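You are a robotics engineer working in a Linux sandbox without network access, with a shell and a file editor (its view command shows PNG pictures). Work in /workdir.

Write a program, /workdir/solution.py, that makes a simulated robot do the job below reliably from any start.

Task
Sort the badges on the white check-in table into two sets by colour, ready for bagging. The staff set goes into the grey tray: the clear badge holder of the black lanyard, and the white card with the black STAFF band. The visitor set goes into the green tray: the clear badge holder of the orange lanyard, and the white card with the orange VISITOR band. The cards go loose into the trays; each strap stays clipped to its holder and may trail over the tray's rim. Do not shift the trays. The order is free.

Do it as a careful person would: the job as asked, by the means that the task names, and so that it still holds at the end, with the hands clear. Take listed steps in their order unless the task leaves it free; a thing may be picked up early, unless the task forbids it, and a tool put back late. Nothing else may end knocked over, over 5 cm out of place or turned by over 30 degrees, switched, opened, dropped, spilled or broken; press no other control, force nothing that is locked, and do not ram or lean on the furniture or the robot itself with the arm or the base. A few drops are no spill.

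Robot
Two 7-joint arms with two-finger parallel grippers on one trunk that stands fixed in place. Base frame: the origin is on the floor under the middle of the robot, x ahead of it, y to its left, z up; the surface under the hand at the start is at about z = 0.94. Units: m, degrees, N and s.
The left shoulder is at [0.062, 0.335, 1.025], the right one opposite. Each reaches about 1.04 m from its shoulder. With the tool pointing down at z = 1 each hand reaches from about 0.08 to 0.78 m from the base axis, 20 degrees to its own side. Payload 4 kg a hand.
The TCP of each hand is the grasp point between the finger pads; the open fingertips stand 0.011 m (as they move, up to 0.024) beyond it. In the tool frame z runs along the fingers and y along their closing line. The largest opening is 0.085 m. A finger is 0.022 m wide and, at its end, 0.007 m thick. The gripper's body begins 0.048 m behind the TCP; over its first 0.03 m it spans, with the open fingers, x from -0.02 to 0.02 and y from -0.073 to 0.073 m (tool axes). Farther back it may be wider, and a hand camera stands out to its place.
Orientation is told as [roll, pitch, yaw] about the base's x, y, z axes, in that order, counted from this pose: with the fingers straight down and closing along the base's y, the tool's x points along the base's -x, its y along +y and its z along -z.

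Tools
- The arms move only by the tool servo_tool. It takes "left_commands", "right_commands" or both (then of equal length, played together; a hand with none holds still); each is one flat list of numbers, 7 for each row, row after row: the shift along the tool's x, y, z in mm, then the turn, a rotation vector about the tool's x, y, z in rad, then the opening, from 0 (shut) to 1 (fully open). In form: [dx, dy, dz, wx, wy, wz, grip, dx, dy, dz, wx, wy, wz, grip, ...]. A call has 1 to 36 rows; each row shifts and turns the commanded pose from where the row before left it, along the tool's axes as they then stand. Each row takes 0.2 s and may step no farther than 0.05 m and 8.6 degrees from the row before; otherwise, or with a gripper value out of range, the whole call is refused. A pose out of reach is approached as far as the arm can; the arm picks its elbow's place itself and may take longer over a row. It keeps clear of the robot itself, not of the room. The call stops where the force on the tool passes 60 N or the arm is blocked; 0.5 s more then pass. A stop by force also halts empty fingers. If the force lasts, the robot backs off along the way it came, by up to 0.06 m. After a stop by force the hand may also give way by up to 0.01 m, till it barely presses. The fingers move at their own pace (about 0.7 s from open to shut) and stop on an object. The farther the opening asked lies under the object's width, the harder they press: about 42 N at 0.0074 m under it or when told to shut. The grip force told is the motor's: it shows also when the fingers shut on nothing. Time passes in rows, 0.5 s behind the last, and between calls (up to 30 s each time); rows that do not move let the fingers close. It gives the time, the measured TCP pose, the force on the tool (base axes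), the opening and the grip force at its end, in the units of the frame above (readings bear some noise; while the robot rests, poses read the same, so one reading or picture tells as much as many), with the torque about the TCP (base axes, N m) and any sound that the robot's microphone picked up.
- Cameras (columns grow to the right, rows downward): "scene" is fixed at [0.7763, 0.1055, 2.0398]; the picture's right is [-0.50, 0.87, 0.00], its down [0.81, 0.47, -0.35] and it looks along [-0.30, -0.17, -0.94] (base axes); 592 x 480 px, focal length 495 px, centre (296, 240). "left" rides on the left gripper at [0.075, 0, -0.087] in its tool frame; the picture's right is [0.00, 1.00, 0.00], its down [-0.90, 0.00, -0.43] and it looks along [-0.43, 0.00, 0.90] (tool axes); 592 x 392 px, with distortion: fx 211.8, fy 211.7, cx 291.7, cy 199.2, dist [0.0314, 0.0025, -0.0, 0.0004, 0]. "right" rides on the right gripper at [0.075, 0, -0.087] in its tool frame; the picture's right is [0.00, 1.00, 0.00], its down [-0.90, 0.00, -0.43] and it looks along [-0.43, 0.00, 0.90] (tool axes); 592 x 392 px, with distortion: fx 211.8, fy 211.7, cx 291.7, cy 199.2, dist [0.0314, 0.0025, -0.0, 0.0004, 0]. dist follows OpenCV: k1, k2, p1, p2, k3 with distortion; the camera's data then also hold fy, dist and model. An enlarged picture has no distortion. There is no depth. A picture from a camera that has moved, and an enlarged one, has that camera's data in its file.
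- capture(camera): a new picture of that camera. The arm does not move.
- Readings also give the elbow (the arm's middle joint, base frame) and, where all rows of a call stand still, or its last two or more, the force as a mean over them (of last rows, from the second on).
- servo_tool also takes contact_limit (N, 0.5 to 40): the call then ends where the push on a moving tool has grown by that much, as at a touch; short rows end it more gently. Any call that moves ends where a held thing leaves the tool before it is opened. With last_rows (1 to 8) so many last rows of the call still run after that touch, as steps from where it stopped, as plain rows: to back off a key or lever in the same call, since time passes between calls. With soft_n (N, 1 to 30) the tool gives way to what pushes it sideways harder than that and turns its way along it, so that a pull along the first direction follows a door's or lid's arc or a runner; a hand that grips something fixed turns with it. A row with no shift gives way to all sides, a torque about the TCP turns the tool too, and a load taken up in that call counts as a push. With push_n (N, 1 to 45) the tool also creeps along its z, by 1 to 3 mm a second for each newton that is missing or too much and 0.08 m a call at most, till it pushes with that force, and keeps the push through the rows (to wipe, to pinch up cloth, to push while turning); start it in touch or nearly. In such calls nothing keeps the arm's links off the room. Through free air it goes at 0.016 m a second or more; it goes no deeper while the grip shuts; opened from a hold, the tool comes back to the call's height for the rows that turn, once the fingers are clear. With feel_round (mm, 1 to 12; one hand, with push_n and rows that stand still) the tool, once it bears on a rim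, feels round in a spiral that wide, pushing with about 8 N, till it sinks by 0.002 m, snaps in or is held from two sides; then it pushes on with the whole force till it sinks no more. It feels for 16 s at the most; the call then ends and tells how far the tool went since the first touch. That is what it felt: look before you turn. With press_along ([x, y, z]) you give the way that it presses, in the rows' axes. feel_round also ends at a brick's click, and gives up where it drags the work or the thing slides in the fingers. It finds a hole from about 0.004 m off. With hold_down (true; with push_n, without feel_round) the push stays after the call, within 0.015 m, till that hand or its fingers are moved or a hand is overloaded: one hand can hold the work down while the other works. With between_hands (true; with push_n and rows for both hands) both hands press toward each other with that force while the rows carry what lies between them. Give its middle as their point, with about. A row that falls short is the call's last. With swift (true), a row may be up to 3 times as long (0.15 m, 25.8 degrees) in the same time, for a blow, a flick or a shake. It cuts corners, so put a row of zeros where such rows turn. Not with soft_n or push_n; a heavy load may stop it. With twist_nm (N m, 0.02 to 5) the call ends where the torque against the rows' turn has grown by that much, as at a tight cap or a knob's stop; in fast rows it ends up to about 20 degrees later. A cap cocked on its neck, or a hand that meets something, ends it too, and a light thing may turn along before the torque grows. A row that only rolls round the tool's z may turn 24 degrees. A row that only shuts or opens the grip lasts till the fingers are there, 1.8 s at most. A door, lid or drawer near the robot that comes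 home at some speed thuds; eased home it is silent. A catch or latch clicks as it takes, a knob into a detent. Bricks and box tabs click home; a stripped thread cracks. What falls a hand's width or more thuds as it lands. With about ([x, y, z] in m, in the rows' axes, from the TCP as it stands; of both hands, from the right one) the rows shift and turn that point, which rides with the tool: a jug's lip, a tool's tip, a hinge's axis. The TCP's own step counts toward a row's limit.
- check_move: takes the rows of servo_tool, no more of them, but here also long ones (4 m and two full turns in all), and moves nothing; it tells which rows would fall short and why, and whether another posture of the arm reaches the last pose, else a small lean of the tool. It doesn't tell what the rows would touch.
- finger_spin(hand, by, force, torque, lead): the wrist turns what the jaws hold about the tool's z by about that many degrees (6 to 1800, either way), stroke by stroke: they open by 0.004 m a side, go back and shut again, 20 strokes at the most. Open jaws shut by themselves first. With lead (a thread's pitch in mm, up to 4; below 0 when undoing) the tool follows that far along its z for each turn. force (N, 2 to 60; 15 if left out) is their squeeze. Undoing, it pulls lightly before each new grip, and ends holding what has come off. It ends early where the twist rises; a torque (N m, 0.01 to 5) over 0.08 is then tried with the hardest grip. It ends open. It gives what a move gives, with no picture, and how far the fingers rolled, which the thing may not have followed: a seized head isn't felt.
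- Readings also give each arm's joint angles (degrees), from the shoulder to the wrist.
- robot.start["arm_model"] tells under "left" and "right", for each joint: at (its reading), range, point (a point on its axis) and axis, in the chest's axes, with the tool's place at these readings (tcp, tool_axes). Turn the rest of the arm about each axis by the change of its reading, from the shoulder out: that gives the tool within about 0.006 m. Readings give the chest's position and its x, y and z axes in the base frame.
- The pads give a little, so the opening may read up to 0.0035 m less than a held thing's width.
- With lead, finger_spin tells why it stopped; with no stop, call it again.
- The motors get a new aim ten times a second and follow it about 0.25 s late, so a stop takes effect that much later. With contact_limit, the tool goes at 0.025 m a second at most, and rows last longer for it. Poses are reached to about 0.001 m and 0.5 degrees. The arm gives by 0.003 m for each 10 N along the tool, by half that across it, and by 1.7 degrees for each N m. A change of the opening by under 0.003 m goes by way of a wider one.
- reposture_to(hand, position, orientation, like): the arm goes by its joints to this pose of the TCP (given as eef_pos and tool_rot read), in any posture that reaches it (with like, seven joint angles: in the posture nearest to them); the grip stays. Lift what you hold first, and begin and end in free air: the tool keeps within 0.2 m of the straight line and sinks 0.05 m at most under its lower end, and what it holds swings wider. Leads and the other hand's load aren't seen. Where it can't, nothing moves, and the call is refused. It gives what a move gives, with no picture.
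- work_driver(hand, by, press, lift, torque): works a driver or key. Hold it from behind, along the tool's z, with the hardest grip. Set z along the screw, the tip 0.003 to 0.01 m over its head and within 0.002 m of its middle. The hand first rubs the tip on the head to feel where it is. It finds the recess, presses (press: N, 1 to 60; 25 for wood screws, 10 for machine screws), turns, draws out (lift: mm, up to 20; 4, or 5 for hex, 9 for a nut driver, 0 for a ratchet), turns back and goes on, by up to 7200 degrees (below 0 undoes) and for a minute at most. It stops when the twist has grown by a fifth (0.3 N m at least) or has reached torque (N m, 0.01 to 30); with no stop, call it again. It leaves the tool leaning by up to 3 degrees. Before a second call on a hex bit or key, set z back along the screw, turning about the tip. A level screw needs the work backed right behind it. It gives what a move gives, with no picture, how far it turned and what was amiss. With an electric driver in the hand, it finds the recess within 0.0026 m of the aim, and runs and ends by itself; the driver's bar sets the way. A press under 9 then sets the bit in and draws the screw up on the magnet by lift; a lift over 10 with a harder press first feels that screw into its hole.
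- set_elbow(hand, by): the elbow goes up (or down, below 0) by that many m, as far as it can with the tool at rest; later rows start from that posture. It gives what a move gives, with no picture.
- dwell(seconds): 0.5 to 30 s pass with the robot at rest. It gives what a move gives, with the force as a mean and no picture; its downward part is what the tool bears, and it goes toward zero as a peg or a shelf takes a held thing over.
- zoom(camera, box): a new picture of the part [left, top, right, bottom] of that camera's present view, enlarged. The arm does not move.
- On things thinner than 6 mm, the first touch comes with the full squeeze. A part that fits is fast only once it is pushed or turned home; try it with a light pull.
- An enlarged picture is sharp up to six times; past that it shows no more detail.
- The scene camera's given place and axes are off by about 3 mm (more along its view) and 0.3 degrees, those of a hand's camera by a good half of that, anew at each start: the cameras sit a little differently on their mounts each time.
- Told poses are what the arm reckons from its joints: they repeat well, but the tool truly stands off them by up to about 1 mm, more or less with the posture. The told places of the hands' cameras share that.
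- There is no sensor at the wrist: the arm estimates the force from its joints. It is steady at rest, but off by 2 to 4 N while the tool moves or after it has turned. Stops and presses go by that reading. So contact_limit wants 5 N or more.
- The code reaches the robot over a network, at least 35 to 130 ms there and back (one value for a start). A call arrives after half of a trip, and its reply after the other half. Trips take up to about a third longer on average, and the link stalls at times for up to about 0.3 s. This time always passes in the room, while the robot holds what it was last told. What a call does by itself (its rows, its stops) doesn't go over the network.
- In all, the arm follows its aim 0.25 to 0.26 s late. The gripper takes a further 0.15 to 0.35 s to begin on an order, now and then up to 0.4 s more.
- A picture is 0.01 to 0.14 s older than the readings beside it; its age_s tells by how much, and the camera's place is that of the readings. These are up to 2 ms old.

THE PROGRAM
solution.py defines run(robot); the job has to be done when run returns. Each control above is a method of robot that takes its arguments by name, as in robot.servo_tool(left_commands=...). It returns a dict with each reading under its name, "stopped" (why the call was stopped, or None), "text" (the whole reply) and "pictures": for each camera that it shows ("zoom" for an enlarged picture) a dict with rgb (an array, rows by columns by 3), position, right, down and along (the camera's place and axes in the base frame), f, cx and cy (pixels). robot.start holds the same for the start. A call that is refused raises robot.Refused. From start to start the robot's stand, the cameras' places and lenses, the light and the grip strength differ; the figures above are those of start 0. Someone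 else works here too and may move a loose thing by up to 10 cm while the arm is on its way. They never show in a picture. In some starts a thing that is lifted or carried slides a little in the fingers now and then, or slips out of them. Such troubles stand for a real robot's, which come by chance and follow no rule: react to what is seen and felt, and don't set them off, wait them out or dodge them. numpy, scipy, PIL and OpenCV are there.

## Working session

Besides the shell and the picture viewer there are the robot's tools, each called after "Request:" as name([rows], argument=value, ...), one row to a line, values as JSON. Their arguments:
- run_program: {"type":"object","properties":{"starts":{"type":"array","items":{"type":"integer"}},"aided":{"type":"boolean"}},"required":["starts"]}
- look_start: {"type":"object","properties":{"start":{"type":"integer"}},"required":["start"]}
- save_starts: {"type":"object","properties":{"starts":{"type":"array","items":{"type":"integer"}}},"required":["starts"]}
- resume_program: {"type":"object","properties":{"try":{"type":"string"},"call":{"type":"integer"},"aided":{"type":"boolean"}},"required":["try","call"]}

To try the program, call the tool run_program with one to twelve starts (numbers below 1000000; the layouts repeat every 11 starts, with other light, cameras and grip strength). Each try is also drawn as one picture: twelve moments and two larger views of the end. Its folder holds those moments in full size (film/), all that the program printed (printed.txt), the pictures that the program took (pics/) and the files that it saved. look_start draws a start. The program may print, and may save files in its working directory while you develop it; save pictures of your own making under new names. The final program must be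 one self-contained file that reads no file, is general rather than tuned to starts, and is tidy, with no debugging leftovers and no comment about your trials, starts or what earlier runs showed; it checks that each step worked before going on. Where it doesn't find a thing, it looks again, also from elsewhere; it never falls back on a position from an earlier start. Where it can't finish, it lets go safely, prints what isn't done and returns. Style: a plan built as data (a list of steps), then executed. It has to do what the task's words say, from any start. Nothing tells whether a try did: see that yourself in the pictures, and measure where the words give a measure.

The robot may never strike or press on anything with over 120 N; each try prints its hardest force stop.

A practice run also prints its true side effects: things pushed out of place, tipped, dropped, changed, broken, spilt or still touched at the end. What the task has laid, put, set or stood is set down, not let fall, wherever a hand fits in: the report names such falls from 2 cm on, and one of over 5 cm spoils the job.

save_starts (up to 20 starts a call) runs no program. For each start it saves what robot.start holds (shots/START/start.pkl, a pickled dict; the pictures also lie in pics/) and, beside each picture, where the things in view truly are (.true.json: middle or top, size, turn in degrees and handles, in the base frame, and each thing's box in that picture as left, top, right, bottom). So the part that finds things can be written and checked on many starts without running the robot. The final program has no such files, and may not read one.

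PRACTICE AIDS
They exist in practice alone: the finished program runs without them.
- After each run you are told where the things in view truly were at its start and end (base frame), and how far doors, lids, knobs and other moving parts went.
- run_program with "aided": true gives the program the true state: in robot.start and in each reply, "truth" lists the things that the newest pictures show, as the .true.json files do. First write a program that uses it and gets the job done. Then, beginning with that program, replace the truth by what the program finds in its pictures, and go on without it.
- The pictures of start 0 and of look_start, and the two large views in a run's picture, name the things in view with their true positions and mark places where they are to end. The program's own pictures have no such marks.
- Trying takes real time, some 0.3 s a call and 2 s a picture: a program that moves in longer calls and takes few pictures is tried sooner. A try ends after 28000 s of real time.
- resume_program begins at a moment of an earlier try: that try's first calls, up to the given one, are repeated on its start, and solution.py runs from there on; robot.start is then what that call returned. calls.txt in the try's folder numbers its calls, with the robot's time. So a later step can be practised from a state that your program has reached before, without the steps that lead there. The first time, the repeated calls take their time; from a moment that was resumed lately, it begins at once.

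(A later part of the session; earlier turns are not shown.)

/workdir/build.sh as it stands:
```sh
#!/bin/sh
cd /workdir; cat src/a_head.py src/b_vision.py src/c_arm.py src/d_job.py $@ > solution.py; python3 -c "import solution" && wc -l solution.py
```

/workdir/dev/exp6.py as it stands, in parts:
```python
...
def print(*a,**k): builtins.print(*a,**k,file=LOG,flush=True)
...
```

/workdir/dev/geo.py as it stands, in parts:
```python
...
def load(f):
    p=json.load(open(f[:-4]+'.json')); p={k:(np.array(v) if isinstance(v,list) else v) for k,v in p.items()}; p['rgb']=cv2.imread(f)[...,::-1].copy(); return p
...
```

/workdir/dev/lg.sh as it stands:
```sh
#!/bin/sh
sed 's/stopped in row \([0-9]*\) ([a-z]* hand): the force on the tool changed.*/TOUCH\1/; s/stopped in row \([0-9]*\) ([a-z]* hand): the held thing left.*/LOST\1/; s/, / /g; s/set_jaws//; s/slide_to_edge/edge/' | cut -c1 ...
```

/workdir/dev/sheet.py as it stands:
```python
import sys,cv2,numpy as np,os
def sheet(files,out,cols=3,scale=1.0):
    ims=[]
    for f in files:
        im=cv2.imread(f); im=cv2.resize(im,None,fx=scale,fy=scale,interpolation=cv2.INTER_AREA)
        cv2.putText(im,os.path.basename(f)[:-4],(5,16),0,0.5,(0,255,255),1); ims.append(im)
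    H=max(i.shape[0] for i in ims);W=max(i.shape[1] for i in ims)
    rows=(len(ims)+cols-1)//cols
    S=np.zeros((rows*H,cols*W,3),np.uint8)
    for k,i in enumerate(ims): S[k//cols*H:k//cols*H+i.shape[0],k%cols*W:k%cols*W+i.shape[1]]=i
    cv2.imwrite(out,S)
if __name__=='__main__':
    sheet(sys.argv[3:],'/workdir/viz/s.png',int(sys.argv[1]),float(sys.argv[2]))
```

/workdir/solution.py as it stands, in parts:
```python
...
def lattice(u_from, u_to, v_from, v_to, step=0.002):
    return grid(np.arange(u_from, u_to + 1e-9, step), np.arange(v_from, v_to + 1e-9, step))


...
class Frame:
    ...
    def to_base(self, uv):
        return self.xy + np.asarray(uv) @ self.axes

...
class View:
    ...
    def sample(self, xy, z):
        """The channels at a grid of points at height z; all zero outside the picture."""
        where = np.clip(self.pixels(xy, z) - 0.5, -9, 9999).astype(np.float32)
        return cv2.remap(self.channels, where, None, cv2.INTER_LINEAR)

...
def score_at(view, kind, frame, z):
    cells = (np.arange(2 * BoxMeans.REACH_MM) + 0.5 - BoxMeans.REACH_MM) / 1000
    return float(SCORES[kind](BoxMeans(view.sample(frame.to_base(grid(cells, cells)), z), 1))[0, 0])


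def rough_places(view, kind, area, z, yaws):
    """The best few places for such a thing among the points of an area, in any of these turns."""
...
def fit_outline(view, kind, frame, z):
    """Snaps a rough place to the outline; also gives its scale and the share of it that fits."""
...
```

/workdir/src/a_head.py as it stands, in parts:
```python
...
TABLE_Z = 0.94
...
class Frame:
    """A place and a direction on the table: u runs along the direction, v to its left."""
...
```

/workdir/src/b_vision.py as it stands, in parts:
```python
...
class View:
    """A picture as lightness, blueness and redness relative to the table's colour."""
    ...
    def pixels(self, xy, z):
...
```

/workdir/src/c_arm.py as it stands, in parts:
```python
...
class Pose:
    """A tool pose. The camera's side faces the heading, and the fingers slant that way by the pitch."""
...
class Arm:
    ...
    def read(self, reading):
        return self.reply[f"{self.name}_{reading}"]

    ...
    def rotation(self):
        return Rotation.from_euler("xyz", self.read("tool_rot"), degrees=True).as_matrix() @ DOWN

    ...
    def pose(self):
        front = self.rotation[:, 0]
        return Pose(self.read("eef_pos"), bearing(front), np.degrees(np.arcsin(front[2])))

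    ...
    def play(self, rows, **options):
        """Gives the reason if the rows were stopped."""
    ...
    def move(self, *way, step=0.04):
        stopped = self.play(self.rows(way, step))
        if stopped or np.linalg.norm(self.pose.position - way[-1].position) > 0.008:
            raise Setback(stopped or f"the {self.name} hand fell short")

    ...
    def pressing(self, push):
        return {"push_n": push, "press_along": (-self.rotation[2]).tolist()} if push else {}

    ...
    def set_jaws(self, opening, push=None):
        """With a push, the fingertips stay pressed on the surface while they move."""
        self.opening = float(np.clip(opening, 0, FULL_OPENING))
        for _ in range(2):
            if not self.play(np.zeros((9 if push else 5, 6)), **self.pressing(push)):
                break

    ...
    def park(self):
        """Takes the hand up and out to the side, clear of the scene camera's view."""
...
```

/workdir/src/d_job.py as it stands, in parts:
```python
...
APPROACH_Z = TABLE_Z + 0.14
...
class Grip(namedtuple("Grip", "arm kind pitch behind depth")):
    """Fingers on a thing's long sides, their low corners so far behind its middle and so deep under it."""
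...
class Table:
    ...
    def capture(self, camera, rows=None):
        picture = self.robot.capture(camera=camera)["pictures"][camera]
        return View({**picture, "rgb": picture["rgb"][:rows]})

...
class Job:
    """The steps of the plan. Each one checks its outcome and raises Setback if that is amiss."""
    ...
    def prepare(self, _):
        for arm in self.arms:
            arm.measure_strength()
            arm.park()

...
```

View /workdir/viz/s.png

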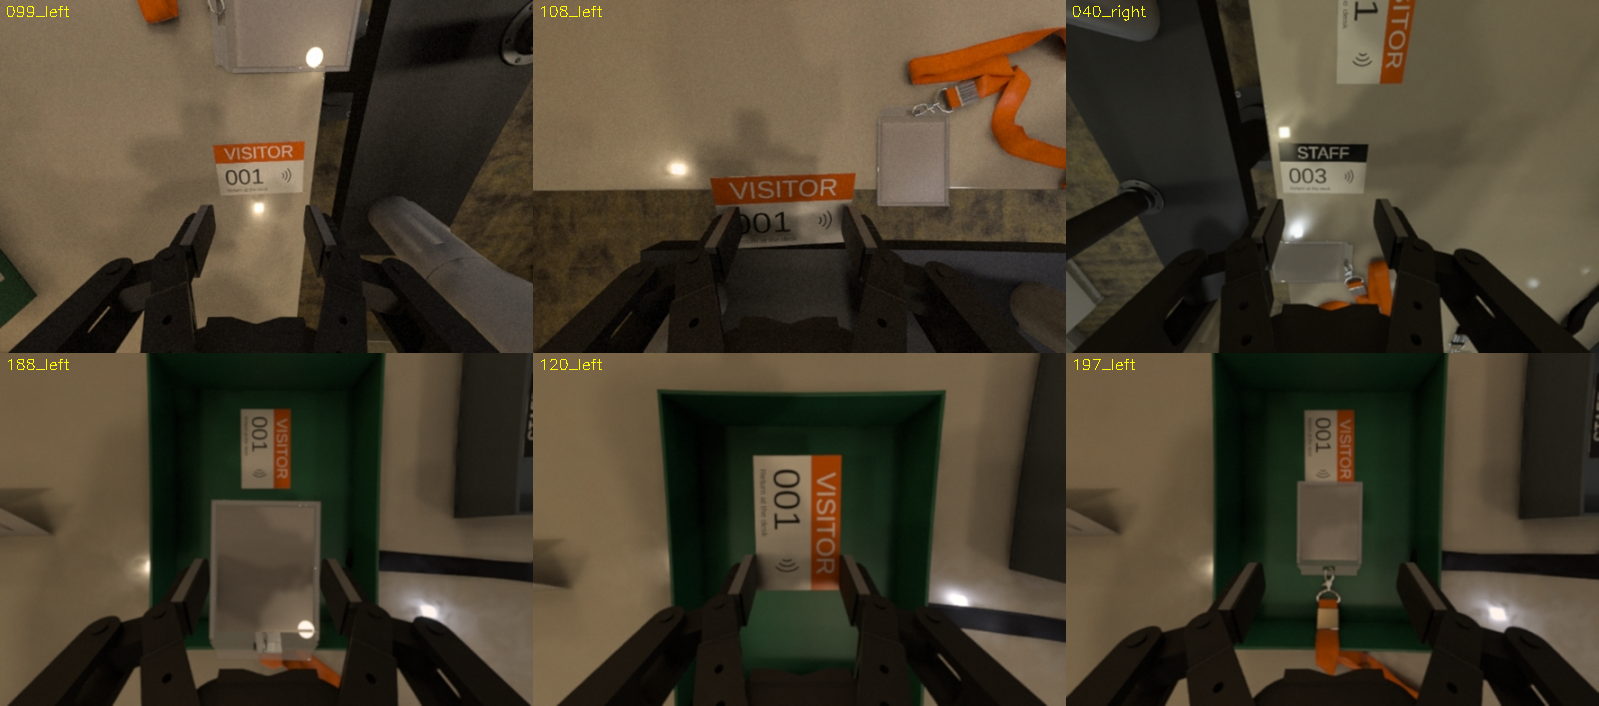

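```bash
cd /workdir && cat > dev/x5.py <<'EOF'


def run(robot):
    L, R = Arm(robot, 'left'), Arm(robot, 'right')
    L.opening = 0.066
    L.move(Pose([0.42, 0.1, 1.08], 0, 0))
    R.move(Pose([0.42, -0.25, 1.15], 90, 40), Pose([0.42, -0.06, 1.03], 90, 80))
    def look():
        pic = robot.capture(camera='right')['pictures']['right']
        c = View(pic).pixels(L.pose.position[:2], L.pose.position[2] - 0.015)
        r = robot.zoom(camera='right', box=[int(c[0] - 52), int(c[1] - 34), int(c[0] + 52), int(c[1] + 34)])
        print(np.round(L.pose.position, 4), L.read('width'), L.read('gripper_force'), [t for t in r['truth'] if 'card' in t['name']])
    look()
    L.move(Pose([0.42, 0.1, 1.08], -80, 0)); look()
    L.set_jaws(0.085); look()
    L.set_jaws(0.03); look()
EOF
./build.sh dev/x5.py; grep -E " l t|find_near" runs/018_start28/log.txt | dev/lg.sh 330 | sed "s/ t[0-9.]* / /; s/ q\[[^]]*\]//" | tail -n 22
```

```text
1034 solution.py
      find_near ['holder' 'F(0.4700,-0.2809,-80.8)'] -> F(0.4766,-0.2902,-81.0)
      find_near ['holder' 'F(0.7780,-0.2026,-1.4)'] -> F(0.7815,-0.2015,-1.0)
153 pick_up>move l p[0.2268 -0.0236 1.0987] r[0.3 25.1 0.2] F[-0.5 2.6 0.5] w0.0638 g0.1 
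154 pick_up>take>aim>move l p[0.2277 -0.0236 1.0289] r[0.0 25.0 0.2] F[-0.1 2.2 0.9] w0.0851 g0.1 
      find_near ['holder' 'F(0.2303,-0.0236,-179.7)'] -> F(0.2362,-0.0291,-179.8)
156 pick_up>take>descend>move l p[0.2329 -0.0296 0.9691] r[-0.1 24.9 0.3] F[0.5 0.5 1.5] w0.0851 g0.1 
157 pick_up>take>descend>lower l p[0.2329 -0.0292 0.9543] r[0.0 24.8 0.3] F[0.0 -1.5 0.3] w0.0851 g0.8 TOUCH11
158 pick_up>take>squeeze> l p[0.2344 -0.0287 0.9584] r[0.0 24.7 0.4] F[2.2 2.1 8.3] w0.0718 g16.2 
159 pick_up>take l p[0.2324 -0.0297 0.9678] r[0.0 24.9 0.3] F[-0.4 0.1 -3.5] w0.0718 g16.1 
161 carry>convey>move l p[0.4166 0.1716 0.9909] r[0.4 24.8 -179.3] F[-0.1 -1.6 -3.7] w0.0718 g16.0 
162 carry>convey>move l p[0.6033 0.1736 1.0479] r[-0.1 24.9 -179.5] F[-1.4 -1.3 -4.1] w0.0718 g16.4 
164 carry>convey>move l p[0.6033 0.169 1.0484] r[-0.1 24.9 -179.5] F[0.7 1.1 -5.3] w0.0718 g15.9 
165 lay_down>set_down l p[0.6473 0.1688 0.9837] r[0.1 25.1 -179.4] F[-0.6 0.1 1.5] w0.0718 g15.6 
166 lay_down>set_down>lower l p[0.6475 0.1687 0.9838] r[0.1 25.2 -179.4] F[-1.2 -0.6 -1.6] w0.0676 g0.1 LOST1
167 lay_down>set_down>lower l p[0.6392 0.1688 0.9655] r[-0.1 25.4 -179.5] F[1.4 -0.8 1.8] w0.0695 g0.1 TOUCH13
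168 lay_down>set_down>lower l p[0.6393 0.169 0.9655] r[-0.1 24.9 -179.4] F[-1.2 -0.2 2.1] w0.0695 g0.4 TOUCH3
169 lay_down>release> l p[0.6393 0.169 0.9655] r[-0.1 24.9 -179.4] F[-1.8 -0.6 1.3] w0.0836 g0.0 
170 lay_down>release>lift>glide l p[0.64 0.1686 0.9849] r[0.4 24.7 -179.2] F[-0.4 -0.4 -2.8] w0.0836 g0.0 
171 confirm>move l p[0.6034 0.1689 1.0491] r[-0.1 24.9 -179.4] F[-2.2 -1.7 -1.3] w0.0836 g0.0 
      find_near ['holder' 'F(0.6355,0.1691,0.6)'] -> F(0.6543,0.1753,-2.0)
173 locate>park>park l p[0.6031 0.1689 1.1298] r[-0.1 24.9 -179.4] F[0.5 0.6 -2.3] w0.0836 g0.1 
174 locate>park>park l p[0.28 0.6103 1.1503] r[0.0 -0.1 -129.9] F[0.9 -1.4 1.4] w0.0836 g0.1 
```

Request:
resume_program(try="018_start30", call=87, aided=true)

```text
start 30: the program ran to its end; ended at 163 s after 13 calls; force stops 0; side effects: access card is still touched; picture: runs/019_start30/film.png
truly, at the start (base frame, m): long black lanyard's badge holder middle [0.575, -0.24, 0.942], turned -81.0 degrees; packed tray middle [0.87, -0.12, 0.965], turned 0.0 degrees; orange lanyard's badge holder middle [0.335, 0.02, 0.942], turned -180.0 degrees; returns tray middle [0.78, 0.22, 0.965], turned -90.0 degrees; access card middle [0.39, 0.15, 0.94], turned -90.0 degrees; access card middle [0.39, 0.27, 0.94], turned -90.0 degrees; orange lanyard middle [0.388, -0.089, 0.945], its own corners [[0.391, -0.044, 0.941], [0.41, -0.038, 0.943], [0.392, -0.044, 0.943], [0.41, -0.038, 0.941]], 76% lying open; tape crimp middle [0.396, -0.026, 0.943], turned to 8.8 degrees (shut -170.0, open 170.0); swivel ring middle [0.389, -0.008, 0.944], turned to -0.0 degrees (shut 0.0, open 360.0); snap hook middle [0.383, 0.012, 0.943], turned to -71.0 degrees (shut -76.0, open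 75.0); tape crimp middle [0.569, -0.147, 0.942], turned to -5.9 degrees (shut -170.0, open 170.0); swivel ring middle [0.569, -0.166, 0.943], turned to -0.0 degrees (shut 0.0, open 360.0); snap hook middle [0.568, -0.187, 0.943], turned to -9.3 degrees (shut -75.0, open 75.0); long black lanyard middle [0.676, -0.038, 0.943], its own corners [[0.579, -0.131, 0.941], [0.579, -0.131, 0.943], [0.559, -0.131, 0.943], [0.559, -0.131, 0.941]], 61% lying open
truly, at the end (base frame, m): long black lanyard's badge holder middle [0.575, -0.24, 0.942], turned -81.0 degrees; packed tray middle [0.87, -0.12, 0.965], turned 0.0 degrees; orange lanyard's badge holder middle [0.335, 0.02, 0.942], turned -180.0 degrees; returns tray middle [0.78, 0.22, 0.965], turned -90.0 degrees; access card middle [0.883, -0.082, 0.943], turned 0.0 degrees; access card middle [0.407, 0.094, 1.057], turned -170.0 degrees; orange lanyard middle [0.388, -0.089, 0.945], its own corners [[0.391, -0.044, 0.941], [0.41, -0.038, 0.943], [0.392, -0.044, 0.943], [0.41, -0.038, 0.941]], 76% lying open; tape crimp middle [0.396, -0.026, 0.943], turned to 8.8 degrees (shut -170.0, open 170.0); swivel ring middle [0.389, -0.008, 0.944], turned to -0.0 degrees (shut 0.0, open 360.0); snap hook middle [0.383, 0.012, 0.943], turned to -71.0 degrees (shut -76.0, open 75.0); tape crimp middle [0.569, -0.147, 0.942], turned to -5.9 degrees (shut -170.0, open 170.0); swivel ring middle [0.569, -0.166, 0.943], turned to -0.0 degrees (shut 0.0, open 360.0); snap hook middle [0.568, -0.187, 0.943], turned to -9.3 degrees (shut -75.0, open 75.0); long black lanyard middle [0.676, -0.038, 0.943], its own corners [[0.579, -0.131, 0.941], [0.579, -0.131, 0.943], [0.559, -0.131, 0.943], [0.559, -0.131, 0.941]], 61% lying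 open
truly, parts that move: tape crimp turns from -170 (shut) to 170 (open) degrees: 8.8 at the start, 8.8 to 8.8 on the way, 8.8 at the end; swivel ring turns from 0 (shut) to 360 (open) degrees: -0 at the start, -0 to -0 on the way, -0 at the end; snap hook turns from -76 (shut) to 75 (open) degrees: -71 at the start, -71 to -71 on the way, -71 at the end; tape crimp turns from -170 (shut) to 170 (open) degrees: -5.9 at the start, -5.9 to -5.9 on the way, -5.9 at the end; swivel ring turns from 0 (shut) to 360 (open) degrees: -0 at the start, -0 to -0 on the way, -0 at the end; snap hook turns from -75 (shut) to 75 (open) degrees: -9.3 at the start, -9.3 to -9.3 on the way, -9.3 at the end; snap hook turns from -76 (shut) to 75 (open) degrees: -71 at the start, -71 to -71 on the way, -71 at the end; tape crimp turns from -170 (shut) to 170 (open) degrees: -5.9 at the start, -5.9 to 8.8 on the way, 8.8 at the end
[0.4202 0.0998 1.0801] 0.0655 0.1 [{'name': 'access card', 'centre': [0.883, -0.082, 0.943], 'size': [0.086, 0.054, 0.001], 'yaw': 0.0, 'tilt': 0, 'foot_top_z': [0.943, 0.944]}, {'name': 'access card', 'centre': [0.423, 0.104, 1.063], 'size': [0.086, 0.054, 0.001], 'yaw': -90.0, 'tilt': 4, 'foot_top_z': [1.06, 1.067]}]
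[0.4195 0.0997 1.0798] 0.0655 0.1 [{'name': 'access card', 'centre': [0.883, -0.082, 0.943], 'size': [0.086, 0.054, 0.001], 'yaw': 0.0, 'tilt': 0, 'foot_top_z': [0.943, 0.944]}, {'name': 'access card', 'centre': [0.424, 0.097, 1.063], 'size': [0.086, 0.054, 0.001], 'yaw': -170.0, 'tilt': 4, 'foot_top_z': [1.059, 1.066]}]
[0.4199 0.0997 1.0797] 0.0851 0.1 [{'name': 'access card', 'centre': [0.883, -0.082, 0.943], 'size': [0.086, 0.054, 0.001], 'yaw': 0.0, 'tilt': 0, 'foot_top_z': [0.943, 0.944]}, {'name': 'access card', 'centre': [0.434, 0.099, 1.069], 'size': [0.086, 0.054, 0.001], 'yaw': -170.0, 'tilt': 4, 'foot_top_z': [1.066, 1.073]}]
[0.4199 0.0997 1.0797] 0.0308 3.4 [{'name': 'access card', 'centre': [0.883, -0.082, 0.943], 'size': [0.086, 0.054, 0.001], 'yaw': 0.0, 'tilt': 0, 'foot_top_z': [0.943, 0.944]}, {'name': 'access card', 'centre': [0.407, 0.094, 1.057], 'size': [0.086, 0.054, 0.001], 'yaw': -170.0, 'tilt': 5, 'foot_top_z': [1.052, 1.061]}]
```

```bash
cd /workdir && python3 dev/sheet.py 2 1.0 runs/019_start30/pics/*_zoom.png && python3 -c "
import cv2,numpy as np
a=cv2.imread('viz/s.png'); cv2.imwrite('viz/s.png',(255*(a/255)**0.55).astype(np.uint8))"
```

```text
(no output)
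```

View /workdir/viz/s.png

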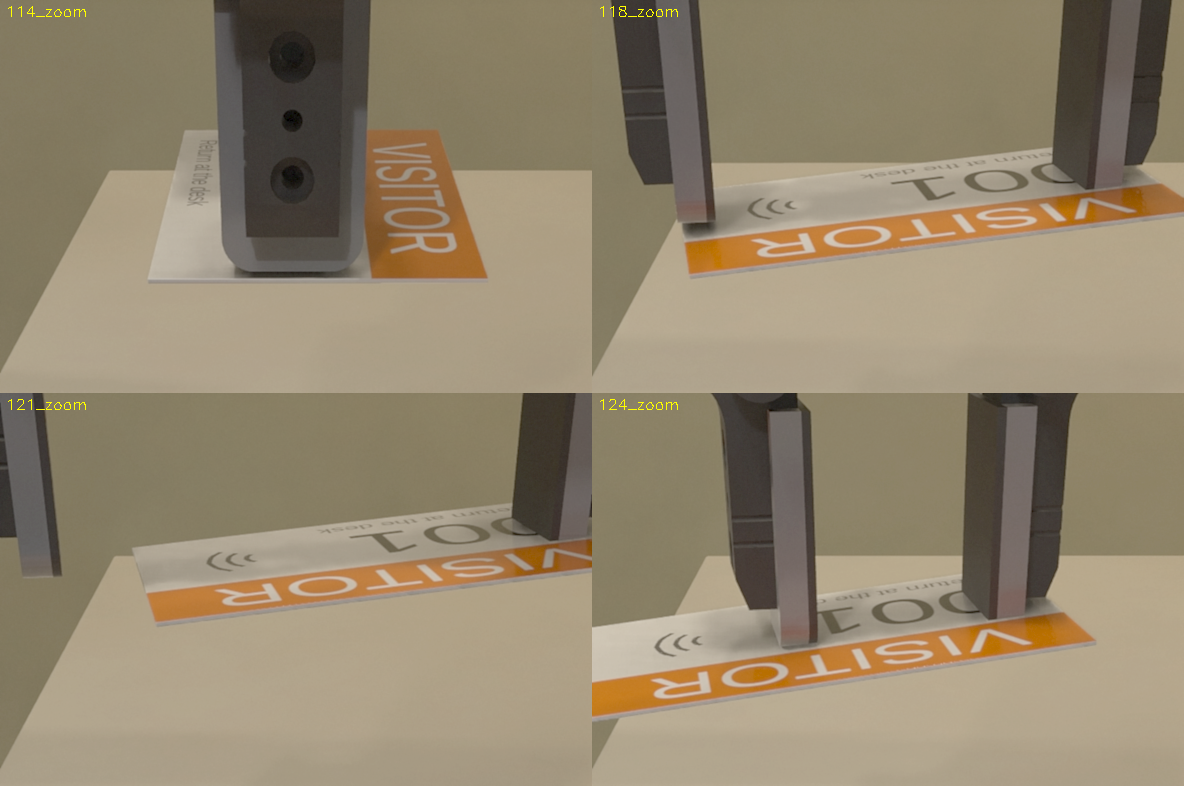

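```bash
cd /workdir && cat > dev/x6.py <<'EOF'


def run(robot):
    job = Job(robot); job.prepare(None)
    cards = sorted([t for t in robot.capture(camera='scene')['truth'] if 'card' in t['name']], key=lambda t: -t['centre'][1])
    for arm, t, pitch in ((job.arms[0], cards[0], 0), (job.arms[1], cards[1], 15)):
        frame = Frame(t['centre'][:2], 0)
        def pose(f, z): return Grip(arm, 'card', pitch, 0 if pitch else 0.011, 0).pose(f, z)
        def st(): return f"z{arm.pose.position[2]:.4f} r{arm.read('tool_rot')} F{arm.read('contact_force')} M{arm.read('moment')}{'!' if arm.reply['stopped'] else ''}"
        arm.opening = 0.06
        arm.move(pose(frame, APPROACH_Z))
        for k, push in enumerate((6, 9, 12, 15, 18, 22, 26, 32, 40)):
            arm.move(pose(frame, TABLE_Z + 0.02), pose(frame, TABLE_Z + 0.008), step=0.02)
            arm.play([[0, 0, 0, 0.04, 0, 0]])
            arm.play([[*(-2 * arm.rotation[2]), 0, 0, 0]] * 8, contact_limit=6); z = arm.pose.position[2]
            for _ in range(3):
                if not arm.play([[0] * 6] * 6 + [[*(8 * arm.rotation[0]), 0, 0, 0]] * 3 + [[*(-8 * arm.rotation[0]), 0, 0, 0]] * 3, **arm.pressing(push)): break
            s = st()
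            for _ in range(2): arm.play([[*(4 * arm.rotation[2]), 0, 0, 0]] * 4)
            t = min([t for t in robot.capture(camera=arm.name)['truth'] if 'card' in t['name']], key=lambda t: np.linalg.norm(t['centre'][:2] - frame.xy))
            print(arm.name[0], pitch, push, round(z, 4), s, t['centre'], t['yaw'])
            if t['centre'][2] > 0.944: break
            frame = Frame(t['centre'][:2], t['yaw'] + 90)
        arm.park()
EOF
./build.sh dev/x6.py
```

```text
1042 solution.py
```

Request:
run_program(starts=[30], aided=true)

```text
start 30: the program ran to its end; ended at 227 s after 141 calls; force stops 0; side effects: none; picture: runs/020_start30/film.png
truly, at the start (base frame, m): long black lanyard's badge holder middle [0.575, -0.24, 0.942], turned -81.0 degrees; packed tray middle [0.87, -0.12, 0.965], turned 0.0 degrees; orange lanyard's badge holder middle [0.335, 0.02, 0.942], turned -180.0 degrees; returns tray middle [0.78, 0.22, 0.965], turned -90.0 degrees; access card middle [0.39, 0.15, 0.94], turned -90.0 degrees; access card middle [0.39, 0.27, 0.94], turned -90.0 degrees; orange lanyard middle [0.388, -0.089, 0.945], its own corners [[0.391, -0.044, 0.941], [0.41, -0.038, 0.943], [0.392, -0.044, 0.943], [0.41, -0.038, 0.941]], 76% lying open; tape crimp middle [0.396, -0.026, 0.943], turned to 8.8 degrees (shut -170.0, open 170.0); swivel ring middle [0.389, -0.008, 0.944], turned to -0.0 degrees (shut 0.0, open 360.0); snap hook middle [0.383, 0.012, 0.943], turned to -71.0 degrees (shut -76.0, open 75.0); tape crimp middle [0.569, -0.147, 0.942], turned to -5.9 degrees (shut -170.0, open 170.0); swivel ring middle [0.569, -0.166, 0.943], turned to -0.0 degrees (shut 0.0, open 360.0); snap hook middle [0.568, -0.187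, 0.943], turned to -9.3 degrees (shut -75.0, open 75.0); long black lanyard middle [0.676, -0.038, 0.943], its own corners [[0.579, -0.131, 0.941], [0.579, -0.131, 0.943], [0.559, -0.131, 0.943], [0.559, -0.131, 0.941]], 61% lying open
truly, at the end (base frame, m): long black lanyard's badge holder middle [0.575, -0.24, 0.942], turned -81.0 degrees; packed tray middle [0.87, -0.12, 0.965], turned 0.0 degrees; orange lanyard's badge holder middle [0.335, 0.02, 0.942], turned -180.0 degrees; returns tray middle [0.78, 0.22, 0.965], turned -90.0 degrees; access card middle [0.389, 0.174, 0.94], turned -84.0 degrees; access card middle [0.402, 0.284, 0.94], turned -87.0 degrees
truly, parts that move: tape crimp turns from -170 (shut) to 170 (open) degrees: 8.8 at the start, 8.8 to 8.8 on the way, 8.8 at the end; swivel ring turns from 0 (shut) to 360 (open) degrees: -0 at the start, -0 to -0 on the way, -0 at the end; snap hook turns from -76 (shut) to 75 (open) degrees: -71 at the start, -71 to -71 on the way, -71 at the end; tape crimp turns from -170 (shut) to 170 (open) degrees: -5.9 at the start, -5.9 to -5.9 on the way, -5.9 at the end; swivel ring turns from 0 (shut) to 360 (open) degrees: -0 at the start, -0 to -0 on the way, -0 at the end; snap hook turns from -75 (shut) to 75 (open) degrees: -9.3 at the start, -9.3 to -9.3 on the way, -9.3 at the end; snap hook turns from -76 (shut) to 75 (open) degrees: -71 at the start, -71 to -71 on the way, -71 at the end; swivel ring turns from 0 (shut) to 360 (open) degrees: -0 at the start, -0 to -0 on the way, -0 at the end
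l 0 6 0.9607 z0.9599 r[-1.8, 0.2, -179.7] F[-2.0, 0.5, 5.0] M[-0.16, -0.51, -0.02] [0.388, 0.271, 0.94] -90.0
l 0 9 0.961 z0.9585 r[-2.3, 0.3, 179.8] F[2.5, -2.1, 5.9] M[0.05, 0.09, 0.03] [0.389, 0.274, 0.94] -89.0
l 0 12 0.9605 z0.9583 r[-2.2, 0.6, -178.8] F[3.9, 0.1, 10.1] M[0.0, 0.05, 0.06] [0.39, 0.279, 0.94] -89.0
l 0 15 0.961 z0.9578 r[-2.7, 0.7, -179.2] F[3.9, -3.1, 13.0] M[0.74, 0.17, -0.02] [0.393, 0.283, 0.94] -89.0
l 0 18 0.9608 z0.9580 r[-2.1, 1.0, -179.2] F[8.0, -0.5, 16.7] M[0.13, 0.31, -0.05] [0.396, 0.286, 0.94] -89.0
l 0 22 0.961 z0.9580 r[-2.5, 1.1, -179.1] F[6.9, 4.0, 20.3] M[-0.27, -0.01, -0.09] [0.398, 0.289, 0.94] -88.0
l 0 26 0.9606 z0.9575 r[-2.6, 1.4, -178.2] F[8.9, 1.0, 21.7] M[0.15, 0.24, 0.07] [0.398, 0.29, 0.94] -88.0
l 0 32 0.9612 z0.9572 r[-3.0, 1.4, -178.4] F[11.3, -0.5, 30.3] M[0.58, 0.2, -0.14] [0.401, 0.289, 0.94] -88.0
l 0 40 0.9609 z0.9560 r[-3.3, 1.9, -178.5] F[14.9, 1.7, 35.5] M[0.71, 0.28, -0.18] [0.402, 0.285, 0.94] -87.0
r 15 6 0.9628 z0.9610 r[-2.1, 15.4, -179.8] F[2.9, -0.1, 5.6] M[-0.13, 0.14, 0.17] [0.389, 0.153, 0.94] -88.0
r 15 9 0.9627 z0.9604 r[-2.4, 15.1, -178.1] F[1.9, -0.1, 7.0] M[-0.01, -0.03, -0.05] [0.389, 0.157, 0.94] -87.0
r 15 12 0.9628 z0.9602 r[-2.6, 15.7, -177.3] F[5.5, 0.8, 10.0] M[-0.05, 0.3, 0.13] [0.389, 0.161, 0.94] -87.0
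r 15 15 0.9628 z0.9592 r[-3.0, 15.5, -177.5] F[1.6, -0.4, 13.0] M[0.23, -0.24, 0.04] [0.39, 0.167, 0.94] -85.0
r 15 18 0.9631 z0.9599 r[-3.1, 15.7, -175.4] F[4.2, 0.3, 17.2] M[0.15, -0.01, -0.08] [0.39, 0.168, 0.94] -86.0
r 15 22 0.963 z0.9595 r[-3.4, 16.0, -176.8] F[7.6, -0.2, 21.3] M[0.12, 0.05, -0.17] [0.389, 0.171, 0.94] -85.0
r 15 26 0.9631 z0.9594 r[-3.9, 16.2, -176.1] F[7.4, 0.3, 24.3] M[0.18, -0.05, -0.29] [0.389, 0.171, 0.94] -84.0
r 15 32 0.963 z0.9589 r[-4.7, 16.8, -175.5] F[8.5, 2.2, 28.1] M[0.43, 0.06, -0.17] [0.389, 0.172, 0.94] -84.0
r 15 40 0.9628 z0.9585 r[-5.5, 17.1, -175.9] F[14.0, 1.8, 35.0] M[0.82, -0.07, -0.31] [0.39, 0.175, 0.94] -84.0
```

```bash
cd /workdir && ./build.sh >/dev/null && cat dev/geo.py | head -20 && cat > /tmp/t.py <<'EOF'
import sys; sys.path[:0]=['/workdir','/workdir/dev']
from solution import *
from geo import load
v=View(load('runs/018_start35/pics/040_right.png'))
fr=Frame([0.3565,0.1512],-179.8)
area = fr.to_base(lattice(-0.01, 0.01, -0.01, 0.01, 0.01)).reshape(-1, 2)
yaws = [fr.yaw + end + turn for end in (0, 180) for turn in (-14, -7, 0, 7, 14)]
for f in rough_places(v,'card',area,0.941,yaws):
    g,s,fit=fit_outline(v,'card',f,0.941)
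    print(f.xy,f.yaw,score_at(v,'card',f,0.941),'->',g.xy,g.yaw,s,fit,score_at(v,'card',g,0.941))
top=v.sample(fr.to_base(lattice(-0.07,0.07,-0.06,0.06,0.00025)),0.941)
cv2.imwrite('viz/s.png',np.hstack([np.clip(128+top[...,0]*300,0,255),np.clip(128+top[...,1]*600,0,255)]).astype(np.uint8))
EOF
python3 /tmp/t.py
```

```text
import numpy as np, cv2, pickle, json
def project(pic, P):
    P=np.asarray(P,float); d=P-np.array(pic['position'])
    z=d@np.array(pic['along']); x=d@np.array(pic['right'])/z; y=d@np.array(pic['down'])/z
    if pic.get('dist') is not None:
        k1,k2,p1,p2,k3=pic['dist']; r=x*x+y*y; g=1+r*(k1+r*(k2+r*k3))
        x,y=x*g+2*p1*x*y+p2*(r+2*x*x), y*g+p1*(r+2*y*y)+2*p2*x*y
    return np.stack([pic['cx']+pic['f']*x,pic['cy']+pic.get('fy',pic['f'])*y],-1)
def top(pic,x0,x1,y0,y1,res,z=0.94):
    X,Y=np.meshgrid(np.arange(x0,x1,res),np.arange(y0,y1,res),indexing='ij')
    uv=project(pic,np.stack([X,Y,np.full_like(X,z)],-1)).astype(np.float32)
    return cv2.remap(pic['rgb'],uv[...,0],uv[...,1],cv2.INTER_LINEAR)
def load(f):
    p=json.load(open(f[:-4]+'.json')); p={k:(np.array(v) if isinstance(v,list) else v) for k,v in p.items()}; p['rgb']=cv2.imread(f)[...,::-1].copy(); return p
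import glob
def dataset(pat='runs/00[79]*/data.pkl'):
    for f in sorted(glob.glob('/workdir/'+pat)):
        for i,d in enumerate(pickle.load(open(f,'rb'))):
            d['id']=f.split('/')[-2]+f':{i}'; yield d
def pic_of(d):
[0.34750355 0.15016859] 0.19999999999998863 0.6171265840530396 -> [0.34718467 0.1536801 ] -0.5104291459910542 1.084278569955748 0.8 0.559650182723999
```

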